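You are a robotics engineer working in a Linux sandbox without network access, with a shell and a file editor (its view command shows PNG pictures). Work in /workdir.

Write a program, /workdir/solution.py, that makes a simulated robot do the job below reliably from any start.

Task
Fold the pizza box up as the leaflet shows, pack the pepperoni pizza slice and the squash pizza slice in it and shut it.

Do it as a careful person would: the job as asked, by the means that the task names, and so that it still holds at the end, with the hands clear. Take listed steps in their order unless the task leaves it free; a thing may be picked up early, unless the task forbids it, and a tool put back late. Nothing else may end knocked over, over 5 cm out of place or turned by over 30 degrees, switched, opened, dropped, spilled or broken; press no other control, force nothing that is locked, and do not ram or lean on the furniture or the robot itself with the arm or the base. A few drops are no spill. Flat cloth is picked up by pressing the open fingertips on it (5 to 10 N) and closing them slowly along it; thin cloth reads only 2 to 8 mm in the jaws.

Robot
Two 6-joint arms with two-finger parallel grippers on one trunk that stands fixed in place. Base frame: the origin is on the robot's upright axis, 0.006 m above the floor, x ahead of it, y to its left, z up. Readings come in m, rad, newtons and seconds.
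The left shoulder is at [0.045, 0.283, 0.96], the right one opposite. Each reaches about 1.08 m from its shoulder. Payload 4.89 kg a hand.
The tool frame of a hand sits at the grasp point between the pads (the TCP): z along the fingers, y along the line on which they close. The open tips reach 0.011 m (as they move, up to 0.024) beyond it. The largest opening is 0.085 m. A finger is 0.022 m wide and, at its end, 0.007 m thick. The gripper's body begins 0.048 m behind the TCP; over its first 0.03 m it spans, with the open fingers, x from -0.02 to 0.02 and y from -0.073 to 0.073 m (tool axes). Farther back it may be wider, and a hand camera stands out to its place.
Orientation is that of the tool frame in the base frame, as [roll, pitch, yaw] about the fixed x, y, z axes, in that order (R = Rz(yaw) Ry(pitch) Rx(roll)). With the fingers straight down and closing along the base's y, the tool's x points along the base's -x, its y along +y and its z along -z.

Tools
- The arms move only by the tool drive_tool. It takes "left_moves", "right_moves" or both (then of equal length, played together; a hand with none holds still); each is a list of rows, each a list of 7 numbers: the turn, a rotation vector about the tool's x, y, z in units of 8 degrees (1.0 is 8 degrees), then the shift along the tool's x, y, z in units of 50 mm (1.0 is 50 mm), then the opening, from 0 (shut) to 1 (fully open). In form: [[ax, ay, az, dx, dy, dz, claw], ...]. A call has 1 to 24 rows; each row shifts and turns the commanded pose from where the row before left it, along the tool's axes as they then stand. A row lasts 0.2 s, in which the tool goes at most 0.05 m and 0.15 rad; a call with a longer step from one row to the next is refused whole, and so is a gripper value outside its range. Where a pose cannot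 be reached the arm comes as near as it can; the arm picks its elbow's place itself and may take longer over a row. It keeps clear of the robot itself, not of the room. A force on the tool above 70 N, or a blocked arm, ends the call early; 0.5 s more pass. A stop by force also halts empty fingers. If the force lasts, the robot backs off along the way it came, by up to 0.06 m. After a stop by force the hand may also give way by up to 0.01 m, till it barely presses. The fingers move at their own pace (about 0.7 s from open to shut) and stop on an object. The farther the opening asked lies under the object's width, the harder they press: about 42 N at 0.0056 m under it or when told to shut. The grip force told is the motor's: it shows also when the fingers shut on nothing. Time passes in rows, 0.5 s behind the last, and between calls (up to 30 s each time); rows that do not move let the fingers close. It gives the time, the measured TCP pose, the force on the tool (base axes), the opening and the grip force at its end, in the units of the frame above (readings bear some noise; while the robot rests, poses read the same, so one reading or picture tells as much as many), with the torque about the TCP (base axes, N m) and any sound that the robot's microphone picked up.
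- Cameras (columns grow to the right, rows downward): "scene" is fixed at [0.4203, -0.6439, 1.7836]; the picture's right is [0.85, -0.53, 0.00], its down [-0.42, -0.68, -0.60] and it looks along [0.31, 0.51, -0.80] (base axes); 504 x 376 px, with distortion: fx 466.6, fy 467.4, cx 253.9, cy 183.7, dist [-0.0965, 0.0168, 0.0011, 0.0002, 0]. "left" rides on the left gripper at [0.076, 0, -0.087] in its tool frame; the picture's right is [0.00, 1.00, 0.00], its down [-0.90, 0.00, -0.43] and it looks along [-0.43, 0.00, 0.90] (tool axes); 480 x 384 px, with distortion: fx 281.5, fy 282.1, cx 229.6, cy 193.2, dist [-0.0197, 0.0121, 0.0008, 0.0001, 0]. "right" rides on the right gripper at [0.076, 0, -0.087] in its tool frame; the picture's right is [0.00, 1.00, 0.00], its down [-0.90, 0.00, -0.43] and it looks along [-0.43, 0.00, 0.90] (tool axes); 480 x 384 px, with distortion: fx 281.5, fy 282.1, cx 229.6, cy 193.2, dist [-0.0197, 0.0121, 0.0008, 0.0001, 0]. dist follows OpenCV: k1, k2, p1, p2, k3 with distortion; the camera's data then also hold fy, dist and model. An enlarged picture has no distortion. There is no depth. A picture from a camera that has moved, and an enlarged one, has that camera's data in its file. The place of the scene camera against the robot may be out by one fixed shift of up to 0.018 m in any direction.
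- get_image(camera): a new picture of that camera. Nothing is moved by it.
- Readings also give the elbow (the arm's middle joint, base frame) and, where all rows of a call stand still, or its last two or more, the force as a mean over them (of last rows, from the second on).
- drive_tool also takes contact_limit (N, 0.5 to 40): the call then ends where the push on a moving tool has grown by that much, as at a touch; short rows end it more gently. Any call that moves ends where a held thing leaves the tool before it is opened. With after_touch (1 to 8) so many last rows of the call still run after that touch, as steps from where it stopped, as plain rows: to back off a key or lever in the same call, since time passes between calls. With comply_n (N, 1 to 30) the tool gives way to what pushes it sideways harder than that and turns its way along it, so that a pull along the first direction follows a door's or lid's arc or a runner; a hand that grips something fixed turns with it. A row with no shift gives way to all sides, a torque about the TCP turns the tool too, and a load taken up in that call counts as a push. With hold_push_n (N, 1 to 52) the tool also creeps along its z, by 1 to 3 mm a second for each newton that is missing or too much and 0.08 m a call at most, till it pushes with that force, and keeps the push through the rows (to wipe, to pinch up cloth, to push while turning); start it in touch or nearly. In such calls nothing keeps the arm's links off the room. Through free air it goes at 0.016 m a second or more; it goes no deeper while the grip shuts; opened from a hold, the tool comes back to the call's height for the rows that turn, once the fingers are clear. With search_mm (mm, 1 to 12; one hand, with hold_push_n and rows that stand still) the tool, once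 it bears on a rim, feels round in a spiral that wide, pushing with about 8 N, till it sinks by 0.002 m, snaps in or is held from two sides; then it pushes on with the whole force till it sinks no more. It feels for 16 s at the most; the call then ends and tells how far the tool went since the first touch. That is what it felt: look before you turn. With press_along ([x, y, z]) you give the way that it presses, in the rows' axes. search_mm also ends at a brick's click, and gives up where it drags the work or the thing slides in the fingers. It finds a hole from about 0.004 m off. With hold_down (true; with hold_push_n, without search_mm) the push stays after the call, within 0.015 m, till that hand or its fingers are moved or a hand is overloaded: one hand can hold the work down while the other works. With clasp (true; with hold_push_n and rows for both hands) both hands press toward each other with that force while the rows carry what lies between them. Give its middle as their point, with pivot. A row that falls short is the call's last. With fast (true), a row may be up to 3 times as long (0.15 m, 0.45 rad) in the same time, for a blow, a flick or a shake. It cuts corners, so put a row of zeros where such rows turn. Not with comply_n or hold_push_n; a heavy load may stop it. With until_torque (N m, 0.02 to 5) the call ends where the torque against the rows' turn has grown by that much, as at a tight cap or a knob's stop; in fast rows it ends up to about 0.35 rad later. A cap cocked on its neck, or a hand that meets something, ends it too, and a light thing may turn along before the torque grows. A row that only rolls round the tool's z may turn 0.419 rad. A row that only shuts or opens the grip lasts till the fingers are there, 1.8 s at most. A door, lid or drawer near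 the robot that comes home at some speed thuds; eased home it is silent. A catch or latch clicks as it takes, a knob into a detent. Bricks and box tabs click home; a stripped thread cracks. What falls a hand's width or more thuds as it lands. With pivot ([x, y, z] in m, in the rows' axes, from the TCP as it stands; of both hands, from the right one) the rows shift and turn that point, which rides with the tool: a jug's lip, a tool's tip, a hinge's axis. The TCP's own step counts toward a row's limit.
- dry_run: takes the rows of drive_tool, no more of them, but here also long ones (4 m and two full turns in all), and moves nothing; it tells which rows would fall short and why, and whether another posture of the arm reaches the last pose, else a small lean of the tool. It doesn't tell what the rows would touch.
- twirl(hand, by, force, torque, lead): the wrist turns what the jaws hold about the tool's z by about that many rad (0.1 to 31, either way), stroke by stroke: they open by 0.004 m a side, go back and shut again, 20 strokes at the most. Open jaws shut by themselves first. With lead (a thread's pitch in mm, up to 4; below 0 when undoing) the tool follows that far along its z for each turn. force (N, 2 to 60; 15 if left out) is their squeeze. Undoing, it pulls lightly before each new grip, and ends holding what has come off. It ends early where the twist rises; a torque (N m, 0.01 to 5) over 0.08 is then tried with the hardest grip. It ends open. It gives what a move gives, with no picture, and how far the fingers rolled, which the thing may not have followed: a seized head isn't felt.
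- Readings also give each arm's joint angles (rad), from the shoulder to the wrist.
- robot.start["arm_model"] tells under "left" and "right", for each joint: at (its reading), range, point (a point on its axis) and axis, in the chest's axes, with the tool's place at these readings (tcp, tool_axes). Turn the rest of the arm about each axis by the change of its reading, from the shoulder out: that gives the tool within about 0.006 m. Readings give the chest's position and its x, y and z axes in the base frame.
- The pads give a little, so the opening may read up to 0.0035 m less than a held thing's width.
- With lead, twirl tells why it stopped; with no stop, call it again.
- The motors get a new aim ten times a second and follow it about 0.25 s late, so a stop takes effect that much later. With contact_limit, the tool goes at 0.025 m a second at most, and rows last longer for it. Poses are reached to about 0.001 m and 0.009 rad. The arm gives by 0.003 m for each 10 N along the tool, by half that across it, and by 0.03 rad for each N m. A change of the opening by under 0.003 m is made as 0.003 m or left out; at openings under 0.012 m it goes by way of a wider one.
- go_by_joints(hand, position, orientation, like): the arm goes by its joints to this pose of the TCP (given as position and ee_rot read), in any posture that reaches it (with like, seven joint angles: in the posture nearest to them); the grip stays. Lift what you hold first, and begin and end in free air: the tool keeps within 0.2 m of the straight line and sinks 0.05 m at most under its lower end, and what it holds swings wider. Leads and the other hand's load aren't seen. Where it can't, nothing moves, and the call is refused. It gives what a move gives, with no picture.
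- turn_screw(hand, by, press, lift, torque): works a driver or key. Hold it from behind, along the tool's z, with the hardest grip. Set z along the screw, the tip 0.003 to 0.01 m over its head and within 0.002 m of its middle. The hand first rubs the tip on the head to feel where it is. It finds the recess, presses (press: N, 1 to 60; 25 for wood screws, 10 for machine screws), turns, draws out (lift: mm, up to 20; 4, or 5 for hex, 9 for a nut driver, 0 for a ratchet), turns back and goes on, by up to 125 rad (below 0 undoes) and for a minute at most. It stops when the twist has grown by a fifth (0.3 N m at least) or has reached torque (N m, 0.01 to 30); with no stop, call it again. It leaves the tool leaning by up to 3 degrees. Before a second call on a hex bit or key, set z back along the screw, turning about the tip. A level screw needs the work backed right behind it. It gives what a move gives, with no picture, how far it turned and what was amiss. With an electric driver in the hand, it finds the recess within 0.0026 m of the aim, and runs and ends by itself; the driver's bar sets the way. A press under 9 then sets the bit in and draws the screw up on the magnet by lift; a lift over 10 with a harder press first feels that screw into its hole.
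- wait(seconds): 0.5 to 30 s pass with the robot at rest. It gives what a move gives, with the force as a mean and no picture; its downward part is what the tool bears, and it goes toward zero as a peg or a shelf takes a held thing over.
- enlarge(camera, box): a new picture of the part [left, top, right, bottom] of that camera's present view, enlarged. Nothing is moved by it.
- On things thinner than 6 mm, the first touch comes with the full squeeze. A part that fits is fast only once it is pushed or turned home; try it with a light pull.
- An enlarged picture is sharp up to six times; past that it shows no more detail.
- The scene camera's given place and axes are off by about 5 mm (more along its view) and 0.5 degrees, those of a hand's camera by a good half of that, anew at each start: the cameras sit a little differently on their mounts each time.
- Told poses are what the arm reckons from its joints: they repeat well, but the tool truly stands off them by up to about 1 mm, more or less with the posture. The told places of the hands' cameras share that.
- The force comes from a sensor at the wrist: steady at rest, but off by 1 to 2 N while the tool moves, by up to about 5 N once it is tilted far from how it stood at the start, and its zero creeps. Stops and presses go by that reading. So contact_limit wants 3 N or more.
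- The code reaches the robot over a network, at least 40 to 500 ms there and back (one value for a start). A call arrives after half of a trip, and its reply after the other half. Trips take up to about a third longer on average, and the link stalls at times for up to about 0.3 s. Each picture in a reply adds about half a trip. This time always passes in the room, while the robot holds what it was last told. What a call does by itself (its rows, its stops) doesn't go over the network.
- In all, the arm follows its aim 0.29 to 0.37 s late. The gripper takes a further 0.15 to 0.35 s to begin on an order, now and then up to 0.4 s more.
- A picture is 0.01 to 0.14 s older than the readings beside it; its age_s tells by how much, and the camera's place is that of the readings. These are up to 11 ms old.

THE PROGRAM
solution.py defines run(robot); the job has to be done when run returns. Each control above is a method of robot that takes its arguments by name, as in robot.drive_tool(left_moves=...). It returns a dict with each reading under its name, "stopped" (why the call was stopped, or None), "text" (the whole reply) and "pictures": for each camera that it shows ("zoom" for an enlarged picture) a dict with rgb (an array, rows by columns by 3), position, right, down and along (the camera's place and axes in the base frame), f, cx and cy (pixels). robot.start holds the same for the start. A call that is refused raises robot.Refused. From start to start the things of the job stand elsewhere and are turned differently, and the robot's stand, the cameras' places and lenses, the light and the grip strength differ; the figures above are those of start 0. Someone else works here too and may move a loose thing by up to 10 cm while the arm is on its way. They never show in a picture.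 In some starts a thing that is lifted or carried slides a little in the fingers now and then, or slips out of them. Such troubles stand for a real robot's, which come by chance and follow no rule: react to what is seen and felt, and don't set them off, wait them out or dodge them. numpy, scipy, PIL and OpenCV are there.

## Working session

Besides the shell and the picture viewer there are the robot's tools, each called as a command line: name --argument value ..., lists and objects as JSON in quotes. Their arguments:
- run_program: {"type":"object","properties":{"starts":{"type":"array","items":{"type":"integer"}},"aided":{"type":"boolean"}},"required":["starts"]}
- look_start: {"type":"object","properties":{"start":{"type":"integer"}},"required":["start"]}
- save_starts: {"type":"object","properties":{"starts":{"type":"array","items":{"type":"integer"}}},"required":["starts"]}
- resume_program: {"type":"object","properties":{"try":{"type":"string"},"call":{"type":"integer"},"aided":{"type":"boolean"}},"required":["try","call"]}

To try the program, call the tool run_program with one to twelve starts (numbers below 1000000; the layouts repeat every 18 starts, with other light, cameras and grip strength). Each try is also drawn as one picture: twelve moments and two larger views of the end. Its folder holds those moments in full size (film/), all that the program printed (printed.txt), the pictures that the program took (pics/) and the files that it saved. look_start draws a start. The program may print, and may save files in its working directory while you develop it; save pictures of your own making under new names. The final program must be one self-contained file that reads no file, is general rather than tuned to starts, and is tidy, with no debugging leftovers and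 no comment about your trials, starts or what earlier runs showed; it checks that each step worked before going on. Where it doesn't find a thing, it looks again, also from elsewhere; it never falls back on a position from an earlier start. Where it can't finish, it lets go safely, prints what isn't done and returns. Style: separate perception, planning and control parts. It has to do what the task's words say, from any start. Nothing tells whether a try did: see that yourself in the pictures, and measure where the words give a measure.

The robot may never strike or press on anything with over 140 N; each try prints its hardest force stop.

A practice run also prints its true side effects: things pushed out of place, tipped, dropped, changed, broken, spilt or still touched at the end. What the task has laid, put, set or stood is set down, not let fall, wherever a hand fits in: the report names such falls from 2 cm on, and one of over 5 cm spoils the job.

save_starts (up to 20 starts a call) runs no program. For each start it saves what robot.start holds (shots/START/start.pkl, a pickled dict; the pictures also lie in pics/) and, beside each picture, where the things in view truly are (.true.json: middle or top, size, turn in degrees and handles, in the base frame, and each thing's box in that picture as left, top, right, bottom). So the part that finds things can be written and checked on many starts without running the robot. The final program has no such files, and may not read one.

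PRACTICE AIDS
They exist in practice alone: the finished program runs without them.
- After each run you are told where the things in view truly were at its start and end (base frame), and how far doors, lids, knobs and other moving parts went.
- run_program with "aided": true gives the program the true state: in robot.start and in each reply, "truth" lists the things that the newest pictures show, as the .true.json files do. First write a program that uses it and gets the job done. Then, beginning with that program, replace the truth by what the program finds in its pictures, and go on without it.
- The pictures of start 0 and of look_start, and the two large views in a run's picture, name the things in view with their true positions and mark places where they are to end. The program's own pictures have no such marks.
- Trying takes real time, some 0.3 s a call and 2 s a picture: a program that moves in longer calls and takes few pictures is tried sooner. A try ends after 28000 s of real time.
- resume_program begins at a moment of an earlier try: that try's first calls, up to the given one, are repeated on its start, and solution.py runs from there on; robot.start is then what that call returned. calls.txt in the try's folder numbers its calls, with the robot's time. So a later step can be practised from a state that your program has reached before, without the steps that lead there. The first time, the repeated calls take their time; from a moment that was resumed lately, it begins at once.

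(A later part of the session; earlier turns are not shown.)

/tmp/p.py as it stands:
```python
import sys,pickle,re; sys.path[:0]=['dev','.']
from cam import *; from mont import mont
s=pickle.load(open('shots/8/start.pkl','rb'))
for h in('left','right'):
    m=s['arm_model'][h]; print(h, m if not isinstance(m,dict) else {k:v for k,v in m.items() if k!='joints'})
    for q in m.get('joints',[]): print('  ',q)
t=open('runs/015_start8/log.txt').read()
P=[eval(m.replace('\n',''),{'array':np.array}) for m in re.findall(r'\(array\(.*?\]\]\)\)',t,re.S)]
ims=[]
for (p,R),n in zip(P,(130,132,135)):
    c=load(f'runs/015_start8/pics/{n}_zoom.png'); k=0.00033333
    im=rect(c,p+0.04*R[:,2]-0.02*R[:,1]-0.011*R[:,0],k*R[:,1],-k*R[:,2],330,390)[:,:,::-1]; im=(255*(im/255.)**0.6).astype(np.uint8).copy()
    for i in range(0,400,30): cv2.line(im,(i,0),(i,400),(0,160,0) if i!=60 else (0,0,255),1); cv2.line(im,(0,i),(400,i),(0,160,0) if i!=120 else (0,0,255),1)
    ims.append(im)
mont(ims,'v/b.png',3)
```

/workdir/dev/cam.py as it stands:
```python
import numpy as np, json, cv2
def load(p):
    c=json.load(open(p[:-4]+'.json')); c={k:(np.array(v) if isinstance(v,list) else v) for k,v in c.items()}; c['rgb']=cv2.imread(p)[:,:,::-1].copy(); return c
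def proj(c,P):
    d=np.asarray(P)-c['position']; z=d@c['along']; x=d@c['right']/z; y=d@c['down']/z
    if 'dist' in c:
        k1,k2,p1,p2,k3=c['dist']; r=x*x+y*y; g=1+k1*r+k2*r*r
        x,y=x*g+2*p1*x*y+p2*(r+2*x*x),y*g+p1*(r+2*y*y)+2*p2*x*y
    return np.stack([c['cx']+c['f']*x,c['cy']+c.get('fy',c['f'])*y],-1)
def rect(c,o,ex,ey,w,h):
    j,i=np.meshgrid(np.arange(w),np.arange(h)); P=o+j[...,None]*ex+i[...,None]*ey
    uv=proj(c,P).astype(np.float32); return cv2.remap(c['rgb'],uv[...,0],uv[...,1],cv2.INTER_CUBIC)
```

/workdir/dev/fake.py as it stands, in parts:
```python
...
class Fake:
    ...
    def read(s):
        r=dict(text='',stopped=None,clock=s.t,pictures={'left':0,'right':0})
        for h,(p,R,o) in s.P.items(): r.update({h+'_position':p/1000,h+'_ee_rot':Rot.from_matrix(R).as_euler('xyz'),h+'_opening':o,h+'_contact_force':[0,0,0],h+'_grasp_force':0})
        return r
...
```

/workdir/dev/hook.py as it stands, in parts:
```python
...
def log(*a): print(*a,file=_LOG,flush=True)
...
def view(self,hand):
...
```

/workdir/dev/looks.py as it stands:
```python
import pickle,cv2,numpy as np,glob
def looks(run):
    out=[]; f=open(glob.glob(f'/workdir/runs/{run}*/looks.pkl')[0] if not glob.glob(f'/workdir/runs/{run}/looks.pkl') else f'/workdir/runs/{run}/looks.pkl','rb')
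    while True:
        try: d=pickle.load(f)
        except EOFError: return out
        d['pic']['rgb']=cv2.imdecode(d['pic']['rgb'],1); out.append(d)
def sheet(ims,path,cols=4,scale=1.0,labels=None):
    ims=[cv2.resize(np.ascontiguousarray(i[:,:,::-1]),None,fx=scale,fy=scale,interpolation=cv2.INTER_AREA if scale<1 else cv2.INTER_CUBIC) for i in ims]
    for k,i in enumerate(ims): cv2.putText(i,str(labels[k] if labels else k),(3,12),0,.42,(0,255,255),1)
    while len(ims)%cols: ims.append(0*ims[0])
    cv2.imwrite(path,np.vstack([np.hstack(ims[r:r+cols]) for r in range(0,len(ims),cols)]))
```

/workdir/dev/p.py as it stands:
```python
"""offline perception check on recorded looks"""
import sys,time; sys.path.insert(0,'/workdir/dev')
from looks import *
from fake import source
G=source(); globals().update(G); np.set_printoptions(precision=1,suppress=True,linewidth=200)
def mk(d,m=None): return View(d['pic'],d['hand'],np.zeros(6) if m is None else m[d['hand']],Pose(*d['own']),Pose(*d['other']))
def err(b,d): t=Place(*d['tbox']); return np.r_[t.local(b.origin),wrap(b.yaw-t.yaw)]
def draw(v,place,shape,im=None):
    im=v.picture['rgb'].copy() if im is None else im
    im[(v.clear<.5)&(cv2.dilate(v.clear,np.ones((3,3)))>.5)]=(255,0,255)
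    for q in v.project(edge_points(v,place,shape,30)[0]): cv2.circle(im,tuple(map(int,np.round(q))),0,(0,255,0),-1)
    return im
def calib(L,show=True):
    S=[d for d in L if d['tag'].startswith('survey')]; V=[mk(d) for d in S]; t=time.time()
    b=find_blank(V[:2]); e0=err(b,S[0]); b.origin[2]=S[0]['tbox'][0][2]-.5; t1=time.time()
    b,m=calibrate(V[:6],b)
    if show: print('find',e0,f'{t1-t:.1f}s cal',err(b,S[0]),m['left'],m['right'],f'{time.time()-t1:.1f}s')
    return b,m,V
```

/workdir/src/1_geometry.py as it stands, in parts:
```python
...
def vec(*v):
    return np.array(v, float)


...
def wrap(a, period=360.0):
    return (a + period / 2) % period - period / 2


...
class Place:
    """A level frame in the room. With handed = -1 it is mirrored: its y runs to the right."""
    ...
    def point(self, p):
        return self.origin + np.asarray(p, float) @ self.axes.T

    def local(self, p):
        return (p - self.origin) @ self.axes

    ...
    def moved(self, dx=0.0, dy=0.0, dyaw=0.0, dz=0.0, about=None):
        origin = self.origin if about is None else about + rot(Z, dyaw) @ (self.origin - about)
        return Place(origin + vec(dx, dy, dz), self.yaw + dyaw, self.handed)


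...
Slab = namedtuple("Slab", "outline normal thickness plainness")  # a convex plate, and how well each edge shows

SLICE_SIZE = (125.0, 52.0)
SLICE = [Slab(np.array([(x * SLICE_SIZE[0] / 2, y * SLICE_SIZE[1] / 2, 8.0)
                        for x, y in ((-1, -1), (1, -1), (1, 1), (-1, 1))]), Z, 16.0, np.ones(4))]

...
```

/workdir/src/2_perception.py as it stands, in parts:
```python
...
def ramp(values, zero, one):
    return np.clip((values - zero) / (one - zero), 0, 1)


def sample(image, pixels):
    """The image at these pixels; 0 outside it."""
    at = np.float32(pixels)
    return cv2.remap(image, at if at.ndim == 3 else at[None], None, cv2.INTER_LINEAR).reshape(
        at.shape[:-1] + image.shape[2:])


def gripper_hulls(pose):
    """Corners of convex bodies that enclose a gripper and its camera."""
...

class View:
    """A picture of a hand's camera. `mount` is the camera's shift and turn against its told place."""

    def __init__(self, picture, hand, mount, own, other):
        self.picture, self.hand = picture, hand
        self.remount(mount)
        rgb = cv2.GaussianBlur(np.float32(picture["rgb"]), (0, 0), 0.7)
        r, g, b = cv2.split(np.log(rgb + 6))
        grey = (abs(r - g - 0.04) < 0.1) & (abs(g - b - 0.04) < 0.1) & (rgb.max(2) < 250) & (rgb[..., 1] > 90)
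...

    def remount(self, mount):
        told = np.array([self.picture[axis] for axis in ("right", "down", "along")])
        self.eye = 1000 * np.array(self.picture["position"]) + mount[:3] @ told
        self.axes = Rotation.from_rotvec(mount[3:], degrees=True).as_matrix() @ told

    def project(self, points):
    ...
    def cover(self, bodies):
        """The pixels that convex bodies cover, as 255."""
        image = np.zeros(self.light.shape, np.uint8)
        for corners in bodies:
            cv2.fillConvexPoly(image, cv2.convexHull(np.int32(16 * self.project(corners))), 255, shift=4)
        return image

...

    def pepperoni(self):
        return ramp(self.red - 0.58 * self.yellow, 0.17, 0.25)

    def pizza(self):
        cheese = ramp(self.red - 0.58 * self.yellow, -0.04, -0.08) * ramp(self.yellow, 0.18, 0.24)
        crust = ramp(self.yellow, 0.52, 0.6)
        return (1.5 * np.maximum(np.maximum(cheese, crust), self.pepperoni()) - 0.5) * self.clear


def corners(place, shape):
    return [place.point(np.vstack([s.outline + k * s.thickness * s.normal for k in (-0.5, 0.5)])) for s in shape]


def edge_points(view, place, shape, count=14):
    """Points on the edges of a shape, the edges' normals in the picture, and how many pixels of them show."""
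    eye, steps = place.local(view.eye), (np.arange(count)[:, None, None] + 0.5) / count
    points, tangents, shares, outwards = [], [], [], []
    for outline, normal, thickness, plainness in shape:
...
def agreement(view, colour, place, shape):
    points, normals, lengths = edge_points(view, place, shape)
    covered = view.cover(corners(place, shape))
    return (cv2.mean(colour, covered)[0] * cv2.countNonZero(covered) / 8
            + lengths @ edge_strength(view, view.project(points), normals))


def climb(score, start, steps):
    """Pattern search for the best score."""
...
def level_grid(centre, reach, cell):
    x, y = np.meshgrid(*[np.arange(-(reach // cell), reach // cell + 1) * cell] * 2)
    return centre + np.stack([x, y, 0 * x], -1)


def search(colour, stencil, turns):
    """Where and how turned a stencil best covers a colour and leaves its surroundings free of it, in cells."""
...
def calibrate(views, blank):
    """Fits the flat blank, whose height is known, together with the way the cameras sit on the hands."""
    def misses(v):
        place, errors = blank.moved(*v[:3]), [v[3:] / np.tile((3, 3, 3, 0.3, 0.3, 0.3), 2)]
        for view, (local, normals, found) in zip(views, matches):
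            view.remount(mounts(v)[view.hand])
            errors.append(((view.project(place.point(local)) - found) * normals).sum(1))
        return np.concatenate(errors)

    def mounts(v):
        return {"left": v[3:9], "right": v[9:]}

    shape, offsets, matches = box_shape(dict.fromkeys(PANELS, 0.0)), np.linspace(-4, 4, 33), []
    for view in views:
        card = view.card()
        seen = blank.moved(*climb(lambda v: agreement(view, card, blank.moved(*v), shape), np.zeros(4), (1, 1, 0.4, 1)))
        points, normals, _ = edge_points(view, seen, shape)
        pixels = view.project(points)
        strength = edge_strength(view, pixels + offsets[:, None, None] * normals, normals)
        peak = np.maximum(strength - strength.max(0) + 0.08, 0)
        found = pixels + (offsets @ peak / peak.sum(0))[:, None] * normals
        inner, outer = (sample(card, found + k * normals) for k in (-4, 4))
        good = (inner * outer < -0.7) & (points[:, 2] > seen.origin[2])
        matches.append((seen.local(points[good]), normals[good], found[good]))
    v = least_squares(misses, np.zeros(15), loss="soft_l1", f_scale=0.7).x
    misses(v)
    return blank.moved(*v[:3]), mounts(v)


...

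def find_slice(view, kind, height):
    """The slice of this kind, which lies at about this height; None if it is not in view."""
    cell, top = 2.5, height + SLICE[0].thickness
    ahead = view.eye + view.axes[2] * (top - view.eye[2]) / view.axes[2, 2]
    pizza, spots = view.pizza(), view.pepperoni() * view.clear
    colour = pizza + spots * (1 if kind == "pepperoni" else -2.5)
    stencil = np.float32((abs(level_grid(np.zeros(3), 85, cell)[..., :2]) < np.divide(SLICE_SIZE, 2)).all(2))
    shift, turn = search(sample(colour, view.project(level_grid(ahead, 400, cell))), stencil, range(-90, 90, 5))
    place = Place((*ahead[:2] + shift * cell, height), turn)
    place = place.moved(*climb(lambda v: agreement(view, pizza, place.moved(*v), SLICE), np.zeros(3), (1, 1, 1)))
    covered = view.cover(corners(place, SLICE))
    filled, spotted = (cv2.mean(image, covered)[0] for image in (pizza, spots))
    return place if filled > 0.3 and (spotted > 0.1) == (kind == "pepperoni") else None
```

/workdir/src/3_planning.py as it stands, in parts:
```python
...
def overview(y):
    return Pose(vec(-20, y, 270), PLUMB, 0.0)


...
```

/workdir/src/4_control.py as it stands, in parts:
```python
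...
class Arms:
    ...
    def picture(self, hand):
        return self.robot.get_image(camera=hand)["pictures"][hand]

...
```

```bash
cd /workdir
cat > /tmp/r.py <<'E'
exec(open('dev/p.py').read())
for r in ('036_start16','036_start17'):
  L=looks(r); b,m,V=calib(L,False)
  print([(k,[round(d['tfolds'][n],1) for n in ('back wall','lid','front wall','far wing')]) for k,d in enumerate(L) if k in (8,9,10,12,13,15,16,19)])
  ims=[]
  for k,d in enumerate(L):
    if d['tag'].startswith('pack'):
      v=mk(d,m); im=None; o=[]
      for kind,t in d['slices'].items():
        T=Place(1000*vec(*t['centre'][:2],t['foot_top_z'][0]),t['yaw']); t0=time.time(); p=find_slice(v,kind,T.origin[2])
        if p:
            c=v.pizza(); q=p.moved(*climb(lambda x:agreement(v,c,p.moved(*x),SLICE),np.zeros(4),(1,1,1,1)))
            o.append(f"{kind[0]} {T.local(p.origin)[:2]} {wrap(p.yaw-T.yaw,180):.1f} z{T.local(q.origin)}"); im=draw(v,p,SLICE,im)
      print(k,*o,f'{time.time()-t0:.1f}s'); ims.append(v.picture['rgb'] if im is None else im)
  if r.endswith('16'): sheet(ims[:12],'v/a.png',4,.85)
E
python3 /tmp/r.py
```

```text
[(8, [5.7, -1.0, 0.9, 1.5]), (9, [3.6, -1.4, 0.4, 1.5]), (10, [2.9, -1.4, 0.2, 1.4]), (12, [2.3, -1.0, 0.2, 1.4]), (13, [2.3, -1.1, -0.0, 1.4]), (15, [2.4, -1.4, 89.4, 1.4]), (16, [2.2, 0.0, 89.4, 21.1]), (19, [2.6, 0.0, 89.4, 100.4])]
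21 0.1s
22 p [ 3.  -0.8] -0.4 z[ 3.  -0.8 -1.4] s [3.3 1. ] -0.6 z[3.3 1.  0. ] 0.1s
23 p [ 2.7 -0.8] -0.4 z[ 2.7 -0.8  0. ] s [3.2 1.7] -0.4 z[3.2 1.7 0. ] 0.1s
24 p [4.3 7.5] 12.0 z[ 7.   7.5 -3. ] s [4.1 2.3] 0.0 z[4.2 1.8 0. ] 0.1s
25 p [ 3.7 -5.5] -1.0 z[ 4.8 -4.6 -3. ] 0.1s
26 0.1s
27 s [9.3 1.4] 0.4 z[9.3 1.4 0. ] 0.1s
28 s [0.2 1.4] 0.0 z[-0.3  1.7  0. ] 0.1s
29 s [2.4 0.3] 0.4 z[ 2.6  0.6 -1.8] 0.1s
30 s [ 2.1 -0.1] 0.0 z[ 2.6 -0.  -1. ] 0.1s
31 s [4.5 3.2] 8.6 z[ 8.7  5.6 -8.6] 0.1s
32 p [ 3.  -0.8] -0.2 z[ 3.  -0.8  0. ] s [ 4.1 -5.7] -0.4 z[ 3.3 -6.1  1.2] 0.1s
33 0.1s
[(8, [5.5, -1.0, 1.0, 1.5]), (9, [3.1, -1.3, 0.4, 1.5]), (10, [2.7, -1.4, 0.1, 1.4]), (12, [2.2, -1.1, 0.1, 1.4]), (13, [2.3, -1.2, -0.0, 1.4]), (15, [2.4, -1.4, 89.4, 1.4]), (16, [2.3, 0.0, 89.5, 21.4]), (19, [2.7, -0.0, 89.5, 100.5])]
21 s [ 0.7 -0.5] 1.0 z[ 0.7 -0.5 -1. ] 0.1s
22 p [ 0.5 -0.8] 1.0 z[ 0.5 -0.8 -2. ] s [0.5 0.5] 1.0 z[ 1.1  1.  -1.8] 0.1s
23 p [ 1.  -1.4] 0.6 z[ 0.7 -1.1 -1. ] s [1.7 0.2] 1.0 z[1.7 0.2 0. ] 0.1s
```

View /workdir/v/a.png

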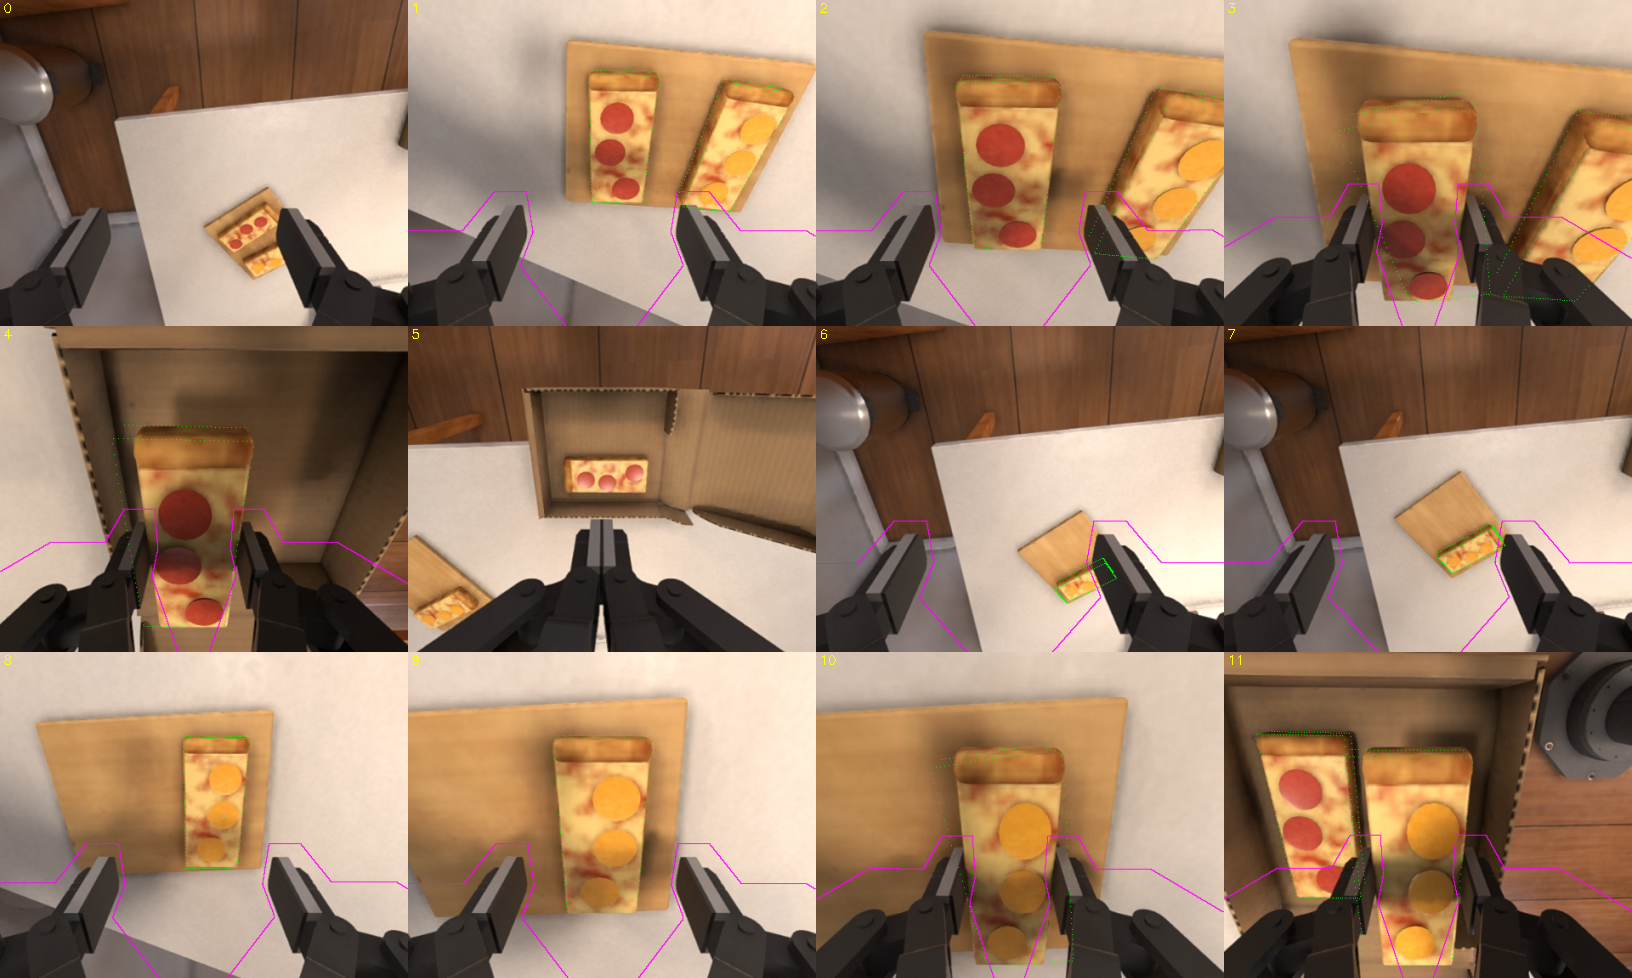

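```bash
cd /workdir && cat > /tmp/r.py <<'E'
exec(open('dev/p.py').read())
D=[]
for r,ks in (('036_start16',(22,23,29,30)),('036_start17',(22,23))):
  L=looks(r); b,m,V=calib(L,False)
  for k in ks:
    d=L[k]; v=mk(d,m)
    for kind,t in d['slices'].items():
        if k<25 or kind=='squash': D.append((v,v.pizza(),Place(1000*vec(*t['centre'][:2],t['foot_top_z'][0]),t['yaw'])))
def blk(x0,x1,w,h): return Slab(np.array([(x0,-w,h/2),(x1,-w,h/2),(x1,w,h/2),(x0,w,h/2)]),Z,h,np.ones(4))
for s in (1,-1):
    sh=lambda p:[blk(s*p[0],s*p[1],p[2],p[3]),blk(s*p[1],s*p[4],p[5],p[6])]
    f=lambda p:sum(agreement(v,c,T,sh(p)) for v,c,T in D)
    p=climb(f,[-62,45,25,15,62,27,19],np.ones(7)*.7); print(s,p,f(p),sum(agreement(v,c,T,SLICE) for v,c,T in D))
L=looks('036_start16'); ims=[]
for k in (21,26,33,32):
    v=mk(L[k]); cm=lambda a,lo,hi: cv2.applyColorMap(np.uint8(np.clip((a-lo)/(hi-lo),0,1)*255),cv2.COLORMAP_JET)[:,:,::-1]
    ims+=[cm(v.red-v.yellow,-.3,.3),cm(v.red-.58*v.yellow,-.2,.2),cm(v.pizza(),-.5,1)]
sheet(ims,'v/a.png',6,.6)
E
python3 /tmp/r.py
```

```text
1 [-59.9  62.5  25.7  16.7  61.9  25.9  17.5] 11334.552918291714 10885.194790063824
-1 [-62.4  48.2  25.4  17.1  59.9  26.3  14. ] 11567.316566929281 10885.194790063824
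```

View /workdir/v/a.png

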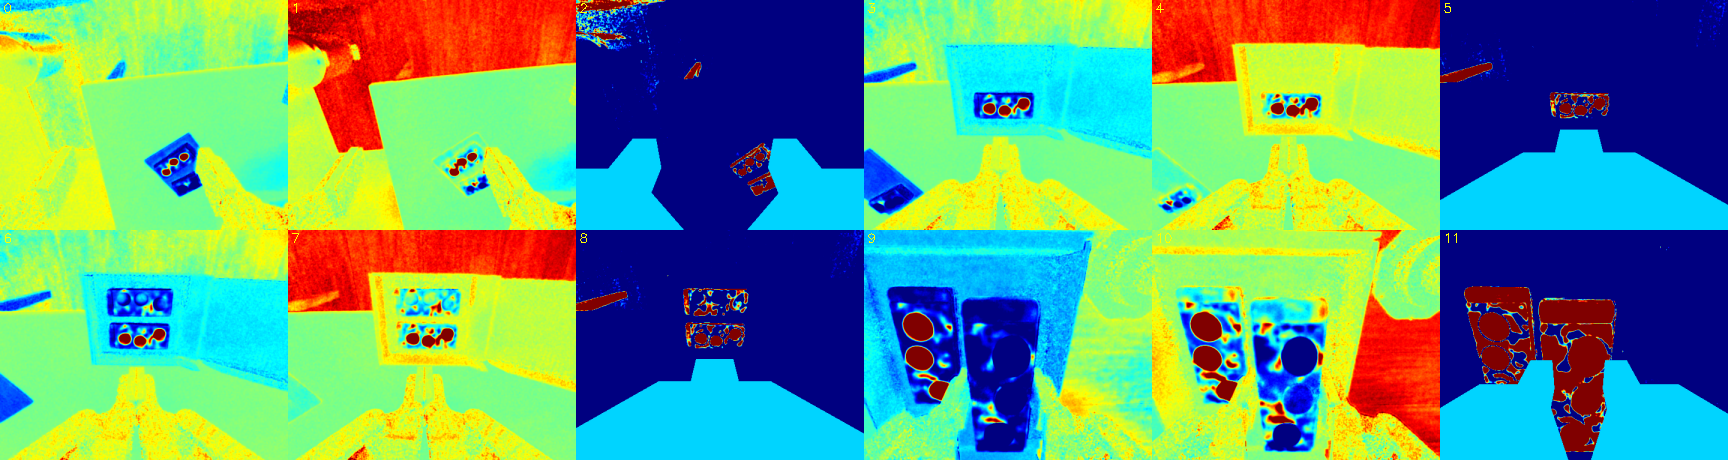

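```bash
cd /workdir && cat > /tmp/r.py <<'E'
exec(open('dev/p.py').read())
def px(v,T,xs,ys,z):
    g=np.array([(x,y,z) for x in xs for y in ys]); q=v.project(T.point(g)); ok=sample(v.clear,q)>.9
    return [sample(a,q)[ok] for a in (v.red-.58*v.yellow,v.yellow,v.light)]
P=lambda a,q:np.int32(np.round(100*np.percentile(a,q))).tolist() if len(a)>9 else None
for r,ks in (('036_start16',(21,23,26,28,30,32,33)),('036_start17',(19,21,23))):
  L=looks(r); b,m,V=calib(L,False)
  for k in ks:
    d=L[k]; v=mk(d,m); kind='squash' if k!=26 else 'pepperoni'; t=d['slices'][kind]; T=Place(1000*vec(*t['centre'][:2],t['foot_top_z'][0]),t['yaw'])
    a=px(v,T,range(-40,60,2),range(-22,23,2),16); o=px(v,T,range(-50,50,2),(-40,-38,38,40),0)
    I=np.log(cv2.GaussianBlur(np.float32(d['pic']['rgb']),(0,0),.7)[9,9]+6)
    print(k,'cast',np.round(100*vec(I[0]-I[1]-v.red[9,9],I[1]-I[2]-v.yellow[9,9]),1),'slice c',P(a[0],(5,25,50,75,95)),'v',P(a[1],(5,25,50,75,95)),'L',P(a[2],(5,50)),'| around c',P(o[0],(5,50,95)),'v',P(o[1],(5,50,95)),'L',P(o[2],(50,)))
E
python3 /tmp/r.py
```

```text
21 cast [9.7 8.6] slice c [-25, -17, -11, -4, 10] v [40, 44, 50, 74, 86] L [495, 521] | around c [-23, -1, 2] v [40, 42, 80] L [495]
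23 cast [9.4 8.5] slice c [-25, -21, -13, -8, 8] v [42, 43, 46, 85, 89] L [492, 520] | around c [-26, -2, 2] v [39, 43, 89] L [505]
26 cast [9.5 9. ] slice c [-12, -4, 8, 35, 58] v [6, 17, 31, 33, 38] L [458, 515] | around c [1, 3, 4] v [24, 27, 30] L [462]
28 cast [9.7 8.6] slice c [-20, -15, -11, -6, 7] v [41, 43, 50, 74, 86] L [493, 517] | around c [-11, -2, 1] v [38, 41, 61] L [503]
30 cast [9.8 9.1] slice c [-28, -16, -12, -4, 15] v [38, 43, 46, 77, 95] L [453, 506] | around c [-1, 2, 4] v [35, 38, 41] L [473]
32 cast [9.6 5.5] slice c [-36, -23, -14, -6, 15] v [41, 46, 51, 92, 104] L [428, 489] | around c [-13, 3, 9] v [36, 40, 46] L [396]
33 cast [9.5 9. ] slice c [-9, -6, -3, 1, 12] v [24, 30, 34, 39, 57] L [491, 519] | around c [2, 4, 5] v [23, 25, 27] L [419]
19 cast [0.4 3. ] slice c [-25, -22, -12, -7, 0] v [43, 46, 63, 92, 97] L [487, 507] | around c [-11, 0, 1] v [38, 39, 43] L [495]
21 cast [0.4 2.9] slice c [-17, -11, -7, -2, 12] v [36, 39, 43, 60, 81] L [478, 505] | around c [0, 2, 4] v [34, 36, 37] L [479]
23 cast [0.9 2.9] slice c [-25, -20, -13, -8, 12] v [41, 43, 45, 87, 96] L [463, 491] | around c [-13, 0, 4] v [33, 43, 69] L [480]
```

```bash
cd /workdir && python3 - <<'E'
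p='src/2_perception.py'; s=open(p).read()
old=s[s.index('class View:'):s.index('    def remount')]
new='''class Camera:
    """What is learnt about a hand's camera: its shift and turn against the told place, and its colour cast."""

    def __init__(self):
        self.mount, self.cast = np.zeros(6), None


class View:
    """A picture of a hand's camera, as lightness and two colour ratios in which the table is neutral."""

    def __init__(self, picture, camera, own, other):
        self.picture, self.camera = picture, camera
        self.remount(camera.mount)
        rgb = cv2.GaussianBlur(np.float32(picture["rgb"]), (0, 0), 0.7)
        r, g, b = cv2.split(np.log(rgb + 6))
        self.clear = 1 - self.cover(gripper_hulls(own)[2:] + gripper_hulls(other)) / np.float32(255)
        grey = (abs(r - g - 0.04) < 0.1) & (abs(g - b - 0.04) < 0.1) & (rgb.max(2) < 250) & (g * self.clear > 4.6)
        if camera.cast is None and grey.mean() > 0.05:
            camera.cast = float(np.median((r - g)[grey])), float(np.median((g - b)[grey]))
        cast = camera.cast or (0.04, 0.04)
        self.light, self.red, self.yellow = g, r - g - cast[0], g - b - cast[1]
        channels = cv2.merge([self.light, 2.5 * self.red, 1.5 * self.yellow])
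        dx, dy = (cv2.Sobel(channels, -1, i, 1 - i) / 8 for i in (1, 0))
        self.edges = cv2.merge([(dx * dx).sum(2), (dx * dy).sum(2), (dy * dy).sum(2), self.clear])

'''
s=s.replace(old,new)
old=s[s.index('    def pepperoni'):s.index('def corners(')]
new='''    def pepperoni(self):
        return ramp(self.red - self.yellow, 0.08, 0.16) * ramp(self.red, 0.12, 0.18) * self.clear

    def pizza(self, height):
        """Cheese, which is yellower than wood or at least than the sauce on it, crust and pepperoni."""
        def closed(image, mm):
            size = 2 * int(mm / 2 * self.picture["f"] / (self.eye[2] - height)) + 1
            return cv2.morphologyEx(image, cv2.MORPH_CLOSE, cv2.getStructuringElement(cv2.MORPH_ELLIPSE, (size, size)))

        ruddy = cv2.GaussianBlur(self.red - 0.58 * self.yellow, (0, 0), 1) * self.clear
        cheese = np.maximum(ramp(ruddy, -0.04, -0.08), ramp(closed(ruddy, 25) - ruddy, 0.03, 0.05) * (ruddy < 0.01))
        crust = ramp(self.yellow, 0.52, 0.6) * ramp(ruddy, 0.1, 0.05)
        baked = np.maximum(cheese * ramp(self.yellow, 0.18, 0.24), crust) * ramp(self.light, 3.8, 4.1)
        return (1.5 * closed(np.maximum(baked * self.clear, self.pepperoni()), 11) - 0.5) * self.clear


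'''
s=s.replace(old,new)
s=s.replace('''            view.remount(mounts(v)[view.hand])
''','''            view.camera.mount = v[3:].reshape(2, 6)[int(view.camera is views[0].camera)]
            view.remount(view.camera.mount)
''').replace('''    def mounts(v):
        return {"left": v[3:9], "right": v[9:]}

''','').replace("return blank.moved(*v[:3]), mounts(v)","return blank.moved(*v[:3])")
old=s[s.index('def find_slice'):]
new='''def find_slice(view, kind, height):
    """The slice of this kind, which lies at about this height; None if it is not in view."""
    def state(v):
        return place.moved(*v[:2] + v[3] * sight[:2] / sight[2], *v[2:])

    cell, top = 2.5, height + SLICE[0].thickness
    ahead = view.eye + view.axes[2] * (top - view.eye[2]) / view.axes[2, 2]
    pizza, spots = view.pizza(top), view.pepperoni()
    colour = pizza + (3 * spots - 0.3 * view.clear if kind == "pepperoni" else -3 * spots)
    stencil = np.float32((abs(level_grid(np.zeros(3), 85, cell)[..., :2]) < np.divide(SLICE_SIZE, 2)).all(2))
    shift, turn = search(sample(colour, view.project(level_grid(ahead, 400, cell))), stencil, range(-90, 90, 5))
    place = Place((*ahead[:2] + shift * cell, height), turn)
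    sight = place.origin + 12 * Z - view.eye
    place = state(climb(lambda v: agreement(view, pizza, state(v), SLICE), np.zeros(4), (1, 1, 1, 1)))
    covered = view.cover(corners(place, SLICE))
    filled, spotted = (cv2.mean(image, covered)[0] for image in (pizza, spots))
    return place if filled > 0.25 and (spotted > 0.08) == (kind == "pepperoni") and spotted < 0.5 else None
'''
s=s.replace(old,new)
open(p,'w').write(s)
p='src/1_geometry.py'; s=open(p).read()
s=s.replace("SLICE_SIZE = (125.0, 52.0)","SLICE_SIZE = (122.0, 51.0)").replace("/ 2, 8.0)","/ 2, 8.5)").replace("Z, 16.0, np","Z, 17.0, np")
open(p,'w').write(s)
p='dev/p.py'; s=open(p).read()
s=s.replace("def mk(d,m=None): return View(d['pic'],d['hand'],np.zeros(6) if m is None else m[d['hand']],","def mk(d,m): return View(d['pic'],m[d['hand']],")
s=s.replace("V=[mk(d) for d in S]","m={h:Camera() for h in ('left','right')}; V=[mk(d,m) for d in S]").replace("b,m=calibrate","b=calibrate").replace("m['left'],m['right']","m['left'].mount,m['right'].mount")
open(p,'w').write(s)
E
cat > dev/s.py <<'E'
exec(open('/workdir/dev/p.py').read())
for r in sys.argv[1:]:
  L=looks(r); b,m,V=calib(L,False); ims=[]; lab=[]
  for k,d in enumerate(L):
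    if d['tag'].startswith('pack') or k in (0,15,19):
      v=mk(d,m); im=None; o=[]
      for kind,t in d['slices'].items():
        T=Place(1000*vec(*t['centre'][:2],t['foot_top_z'][0]),t['yaw']); p=find_slice(v,kind,T.origin[2]-6)
        if p: o.append(f"{kind[0]} {T.local(p.origin)} {wrap(p.yaw-T.yaw,180):.1f} f{cv2.mean(v.pizza(T.origin[2]+17),v.cover(corners(p,SLICE)))[0]:.2f} s{cv2.mean(v.pepperoni(),v.cover(corners(p,SLICE)))[0]:.2f}")
      print(k,*o); ims.append(np.uint8(v.picture['rgb']*(.55+.45*v.pizza(T.origin[2]+17)[...,None]))); lab.append(k)
  sheet(ims,f'v/{r}.png',6,.6,lab)
E
python3 dev/s.py 036_start16 036_start17
```

```text
Traceback (most recent call last):
  File "/workdir/dev/s.py", line 3, in <module>
    L=looks(r); b,m,V=calib(L,False); ims=[]; lab=[]
                      ~~~~~^^^^^^^^^
  File "<string>", line 14, in calib
  File "<string>", line 6, in mk
  File "<string>", line 229, in __init__
  File "<string>", line 255, in cover
AttributeError: 'View' object has no attribute 'light'
```

```bash
cd /workdir && sed -i 's/image = np.zeros(self.light.shape, np.uint8)/image = np.zeros(self.picture["rgb"].shape[:2], np.uint8)/' src/2_perception.py && python3 dev/s.py 036_start16 036_start17
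```

```text
0 p [10.3 -0.2 -8.6] -1.0 f0.75 s0.18
15 p [ 2.8  0.3 -3.6] -0.6 f0.72 s0.18 s [-56.6 -77.7  29. ] -83.0 f0.33 s0.08
19
21 p [ 6.1 -3.3  4.4] -1.0 f0.83 s0.17
22 p [ 0.9 -1.3  4. ] -0.2 f0.92 s0.24 s [ 1.7 -0.9  2. ] -0.8 f0.87 s0.00
23 p [ 0.2 -0.8  2. ] -0.4 f0.91 s0.25 s [-2.6  2.7  0.8] 3.0 f0.71 s0.00
24 p [ 3.6  0.3 -0.4] 4.6 f0.75 s0.21 s [ 2.3  4.9 -2.2] 2.6 f0.56 s0.00
25 p [ 3.9 -2.8 -5.6] 0.0 f0.77 s0.21
26 p [-0.3  1.   5.2] 0.4 f0.86 s0.22
27 s [ 6.9 -2.9  4. ] -1.0 f0.54 s0.00
28 s [ 4.9 -4.   5.4] 1.0 f0.80 s0.00
29 s [ 0.7 -0.1  2.2] 0.0 f0.92 s0.01
30 s [ 0.9 -0.   1. ] 0.4 f0.94 s0.01
31 s [ 3.9  1.7 -5.2] -1.0 f0.73 s0.01
32 p [0.8 0.4 1.6] 0.0 f0.74 s0.18 s [ -9.9 -12.7  29.2] 5.0 f0.62 s0.07
33 p [-0.  -0.8  2.6] 0.0 f0.85 s0.23 s [-0.7 -1.8 -4. ] -0.4 f0.61 s0.01
0
15
19 s [1.4 0.9 1.4] 1.0 f0.37 s0.00
21 p [ 0.1 -0.3  1. ] 1.0 f0.78 s0.21 s [ 0.6 -0.5  0. ] 0.0 f0.72 s0.01
22 p [ 0.9 -0.5  0. ] 1.0 f0.95 s0.27 s [-0.  -0.1  0.4] 1.0 f0.76 s0.01
23 p [-0.6 -0.9  1.4] 1.0 f0.89 s0.27 s [ 0.3  8.2 -3.8] 0.6 f0.70 s0.00
```

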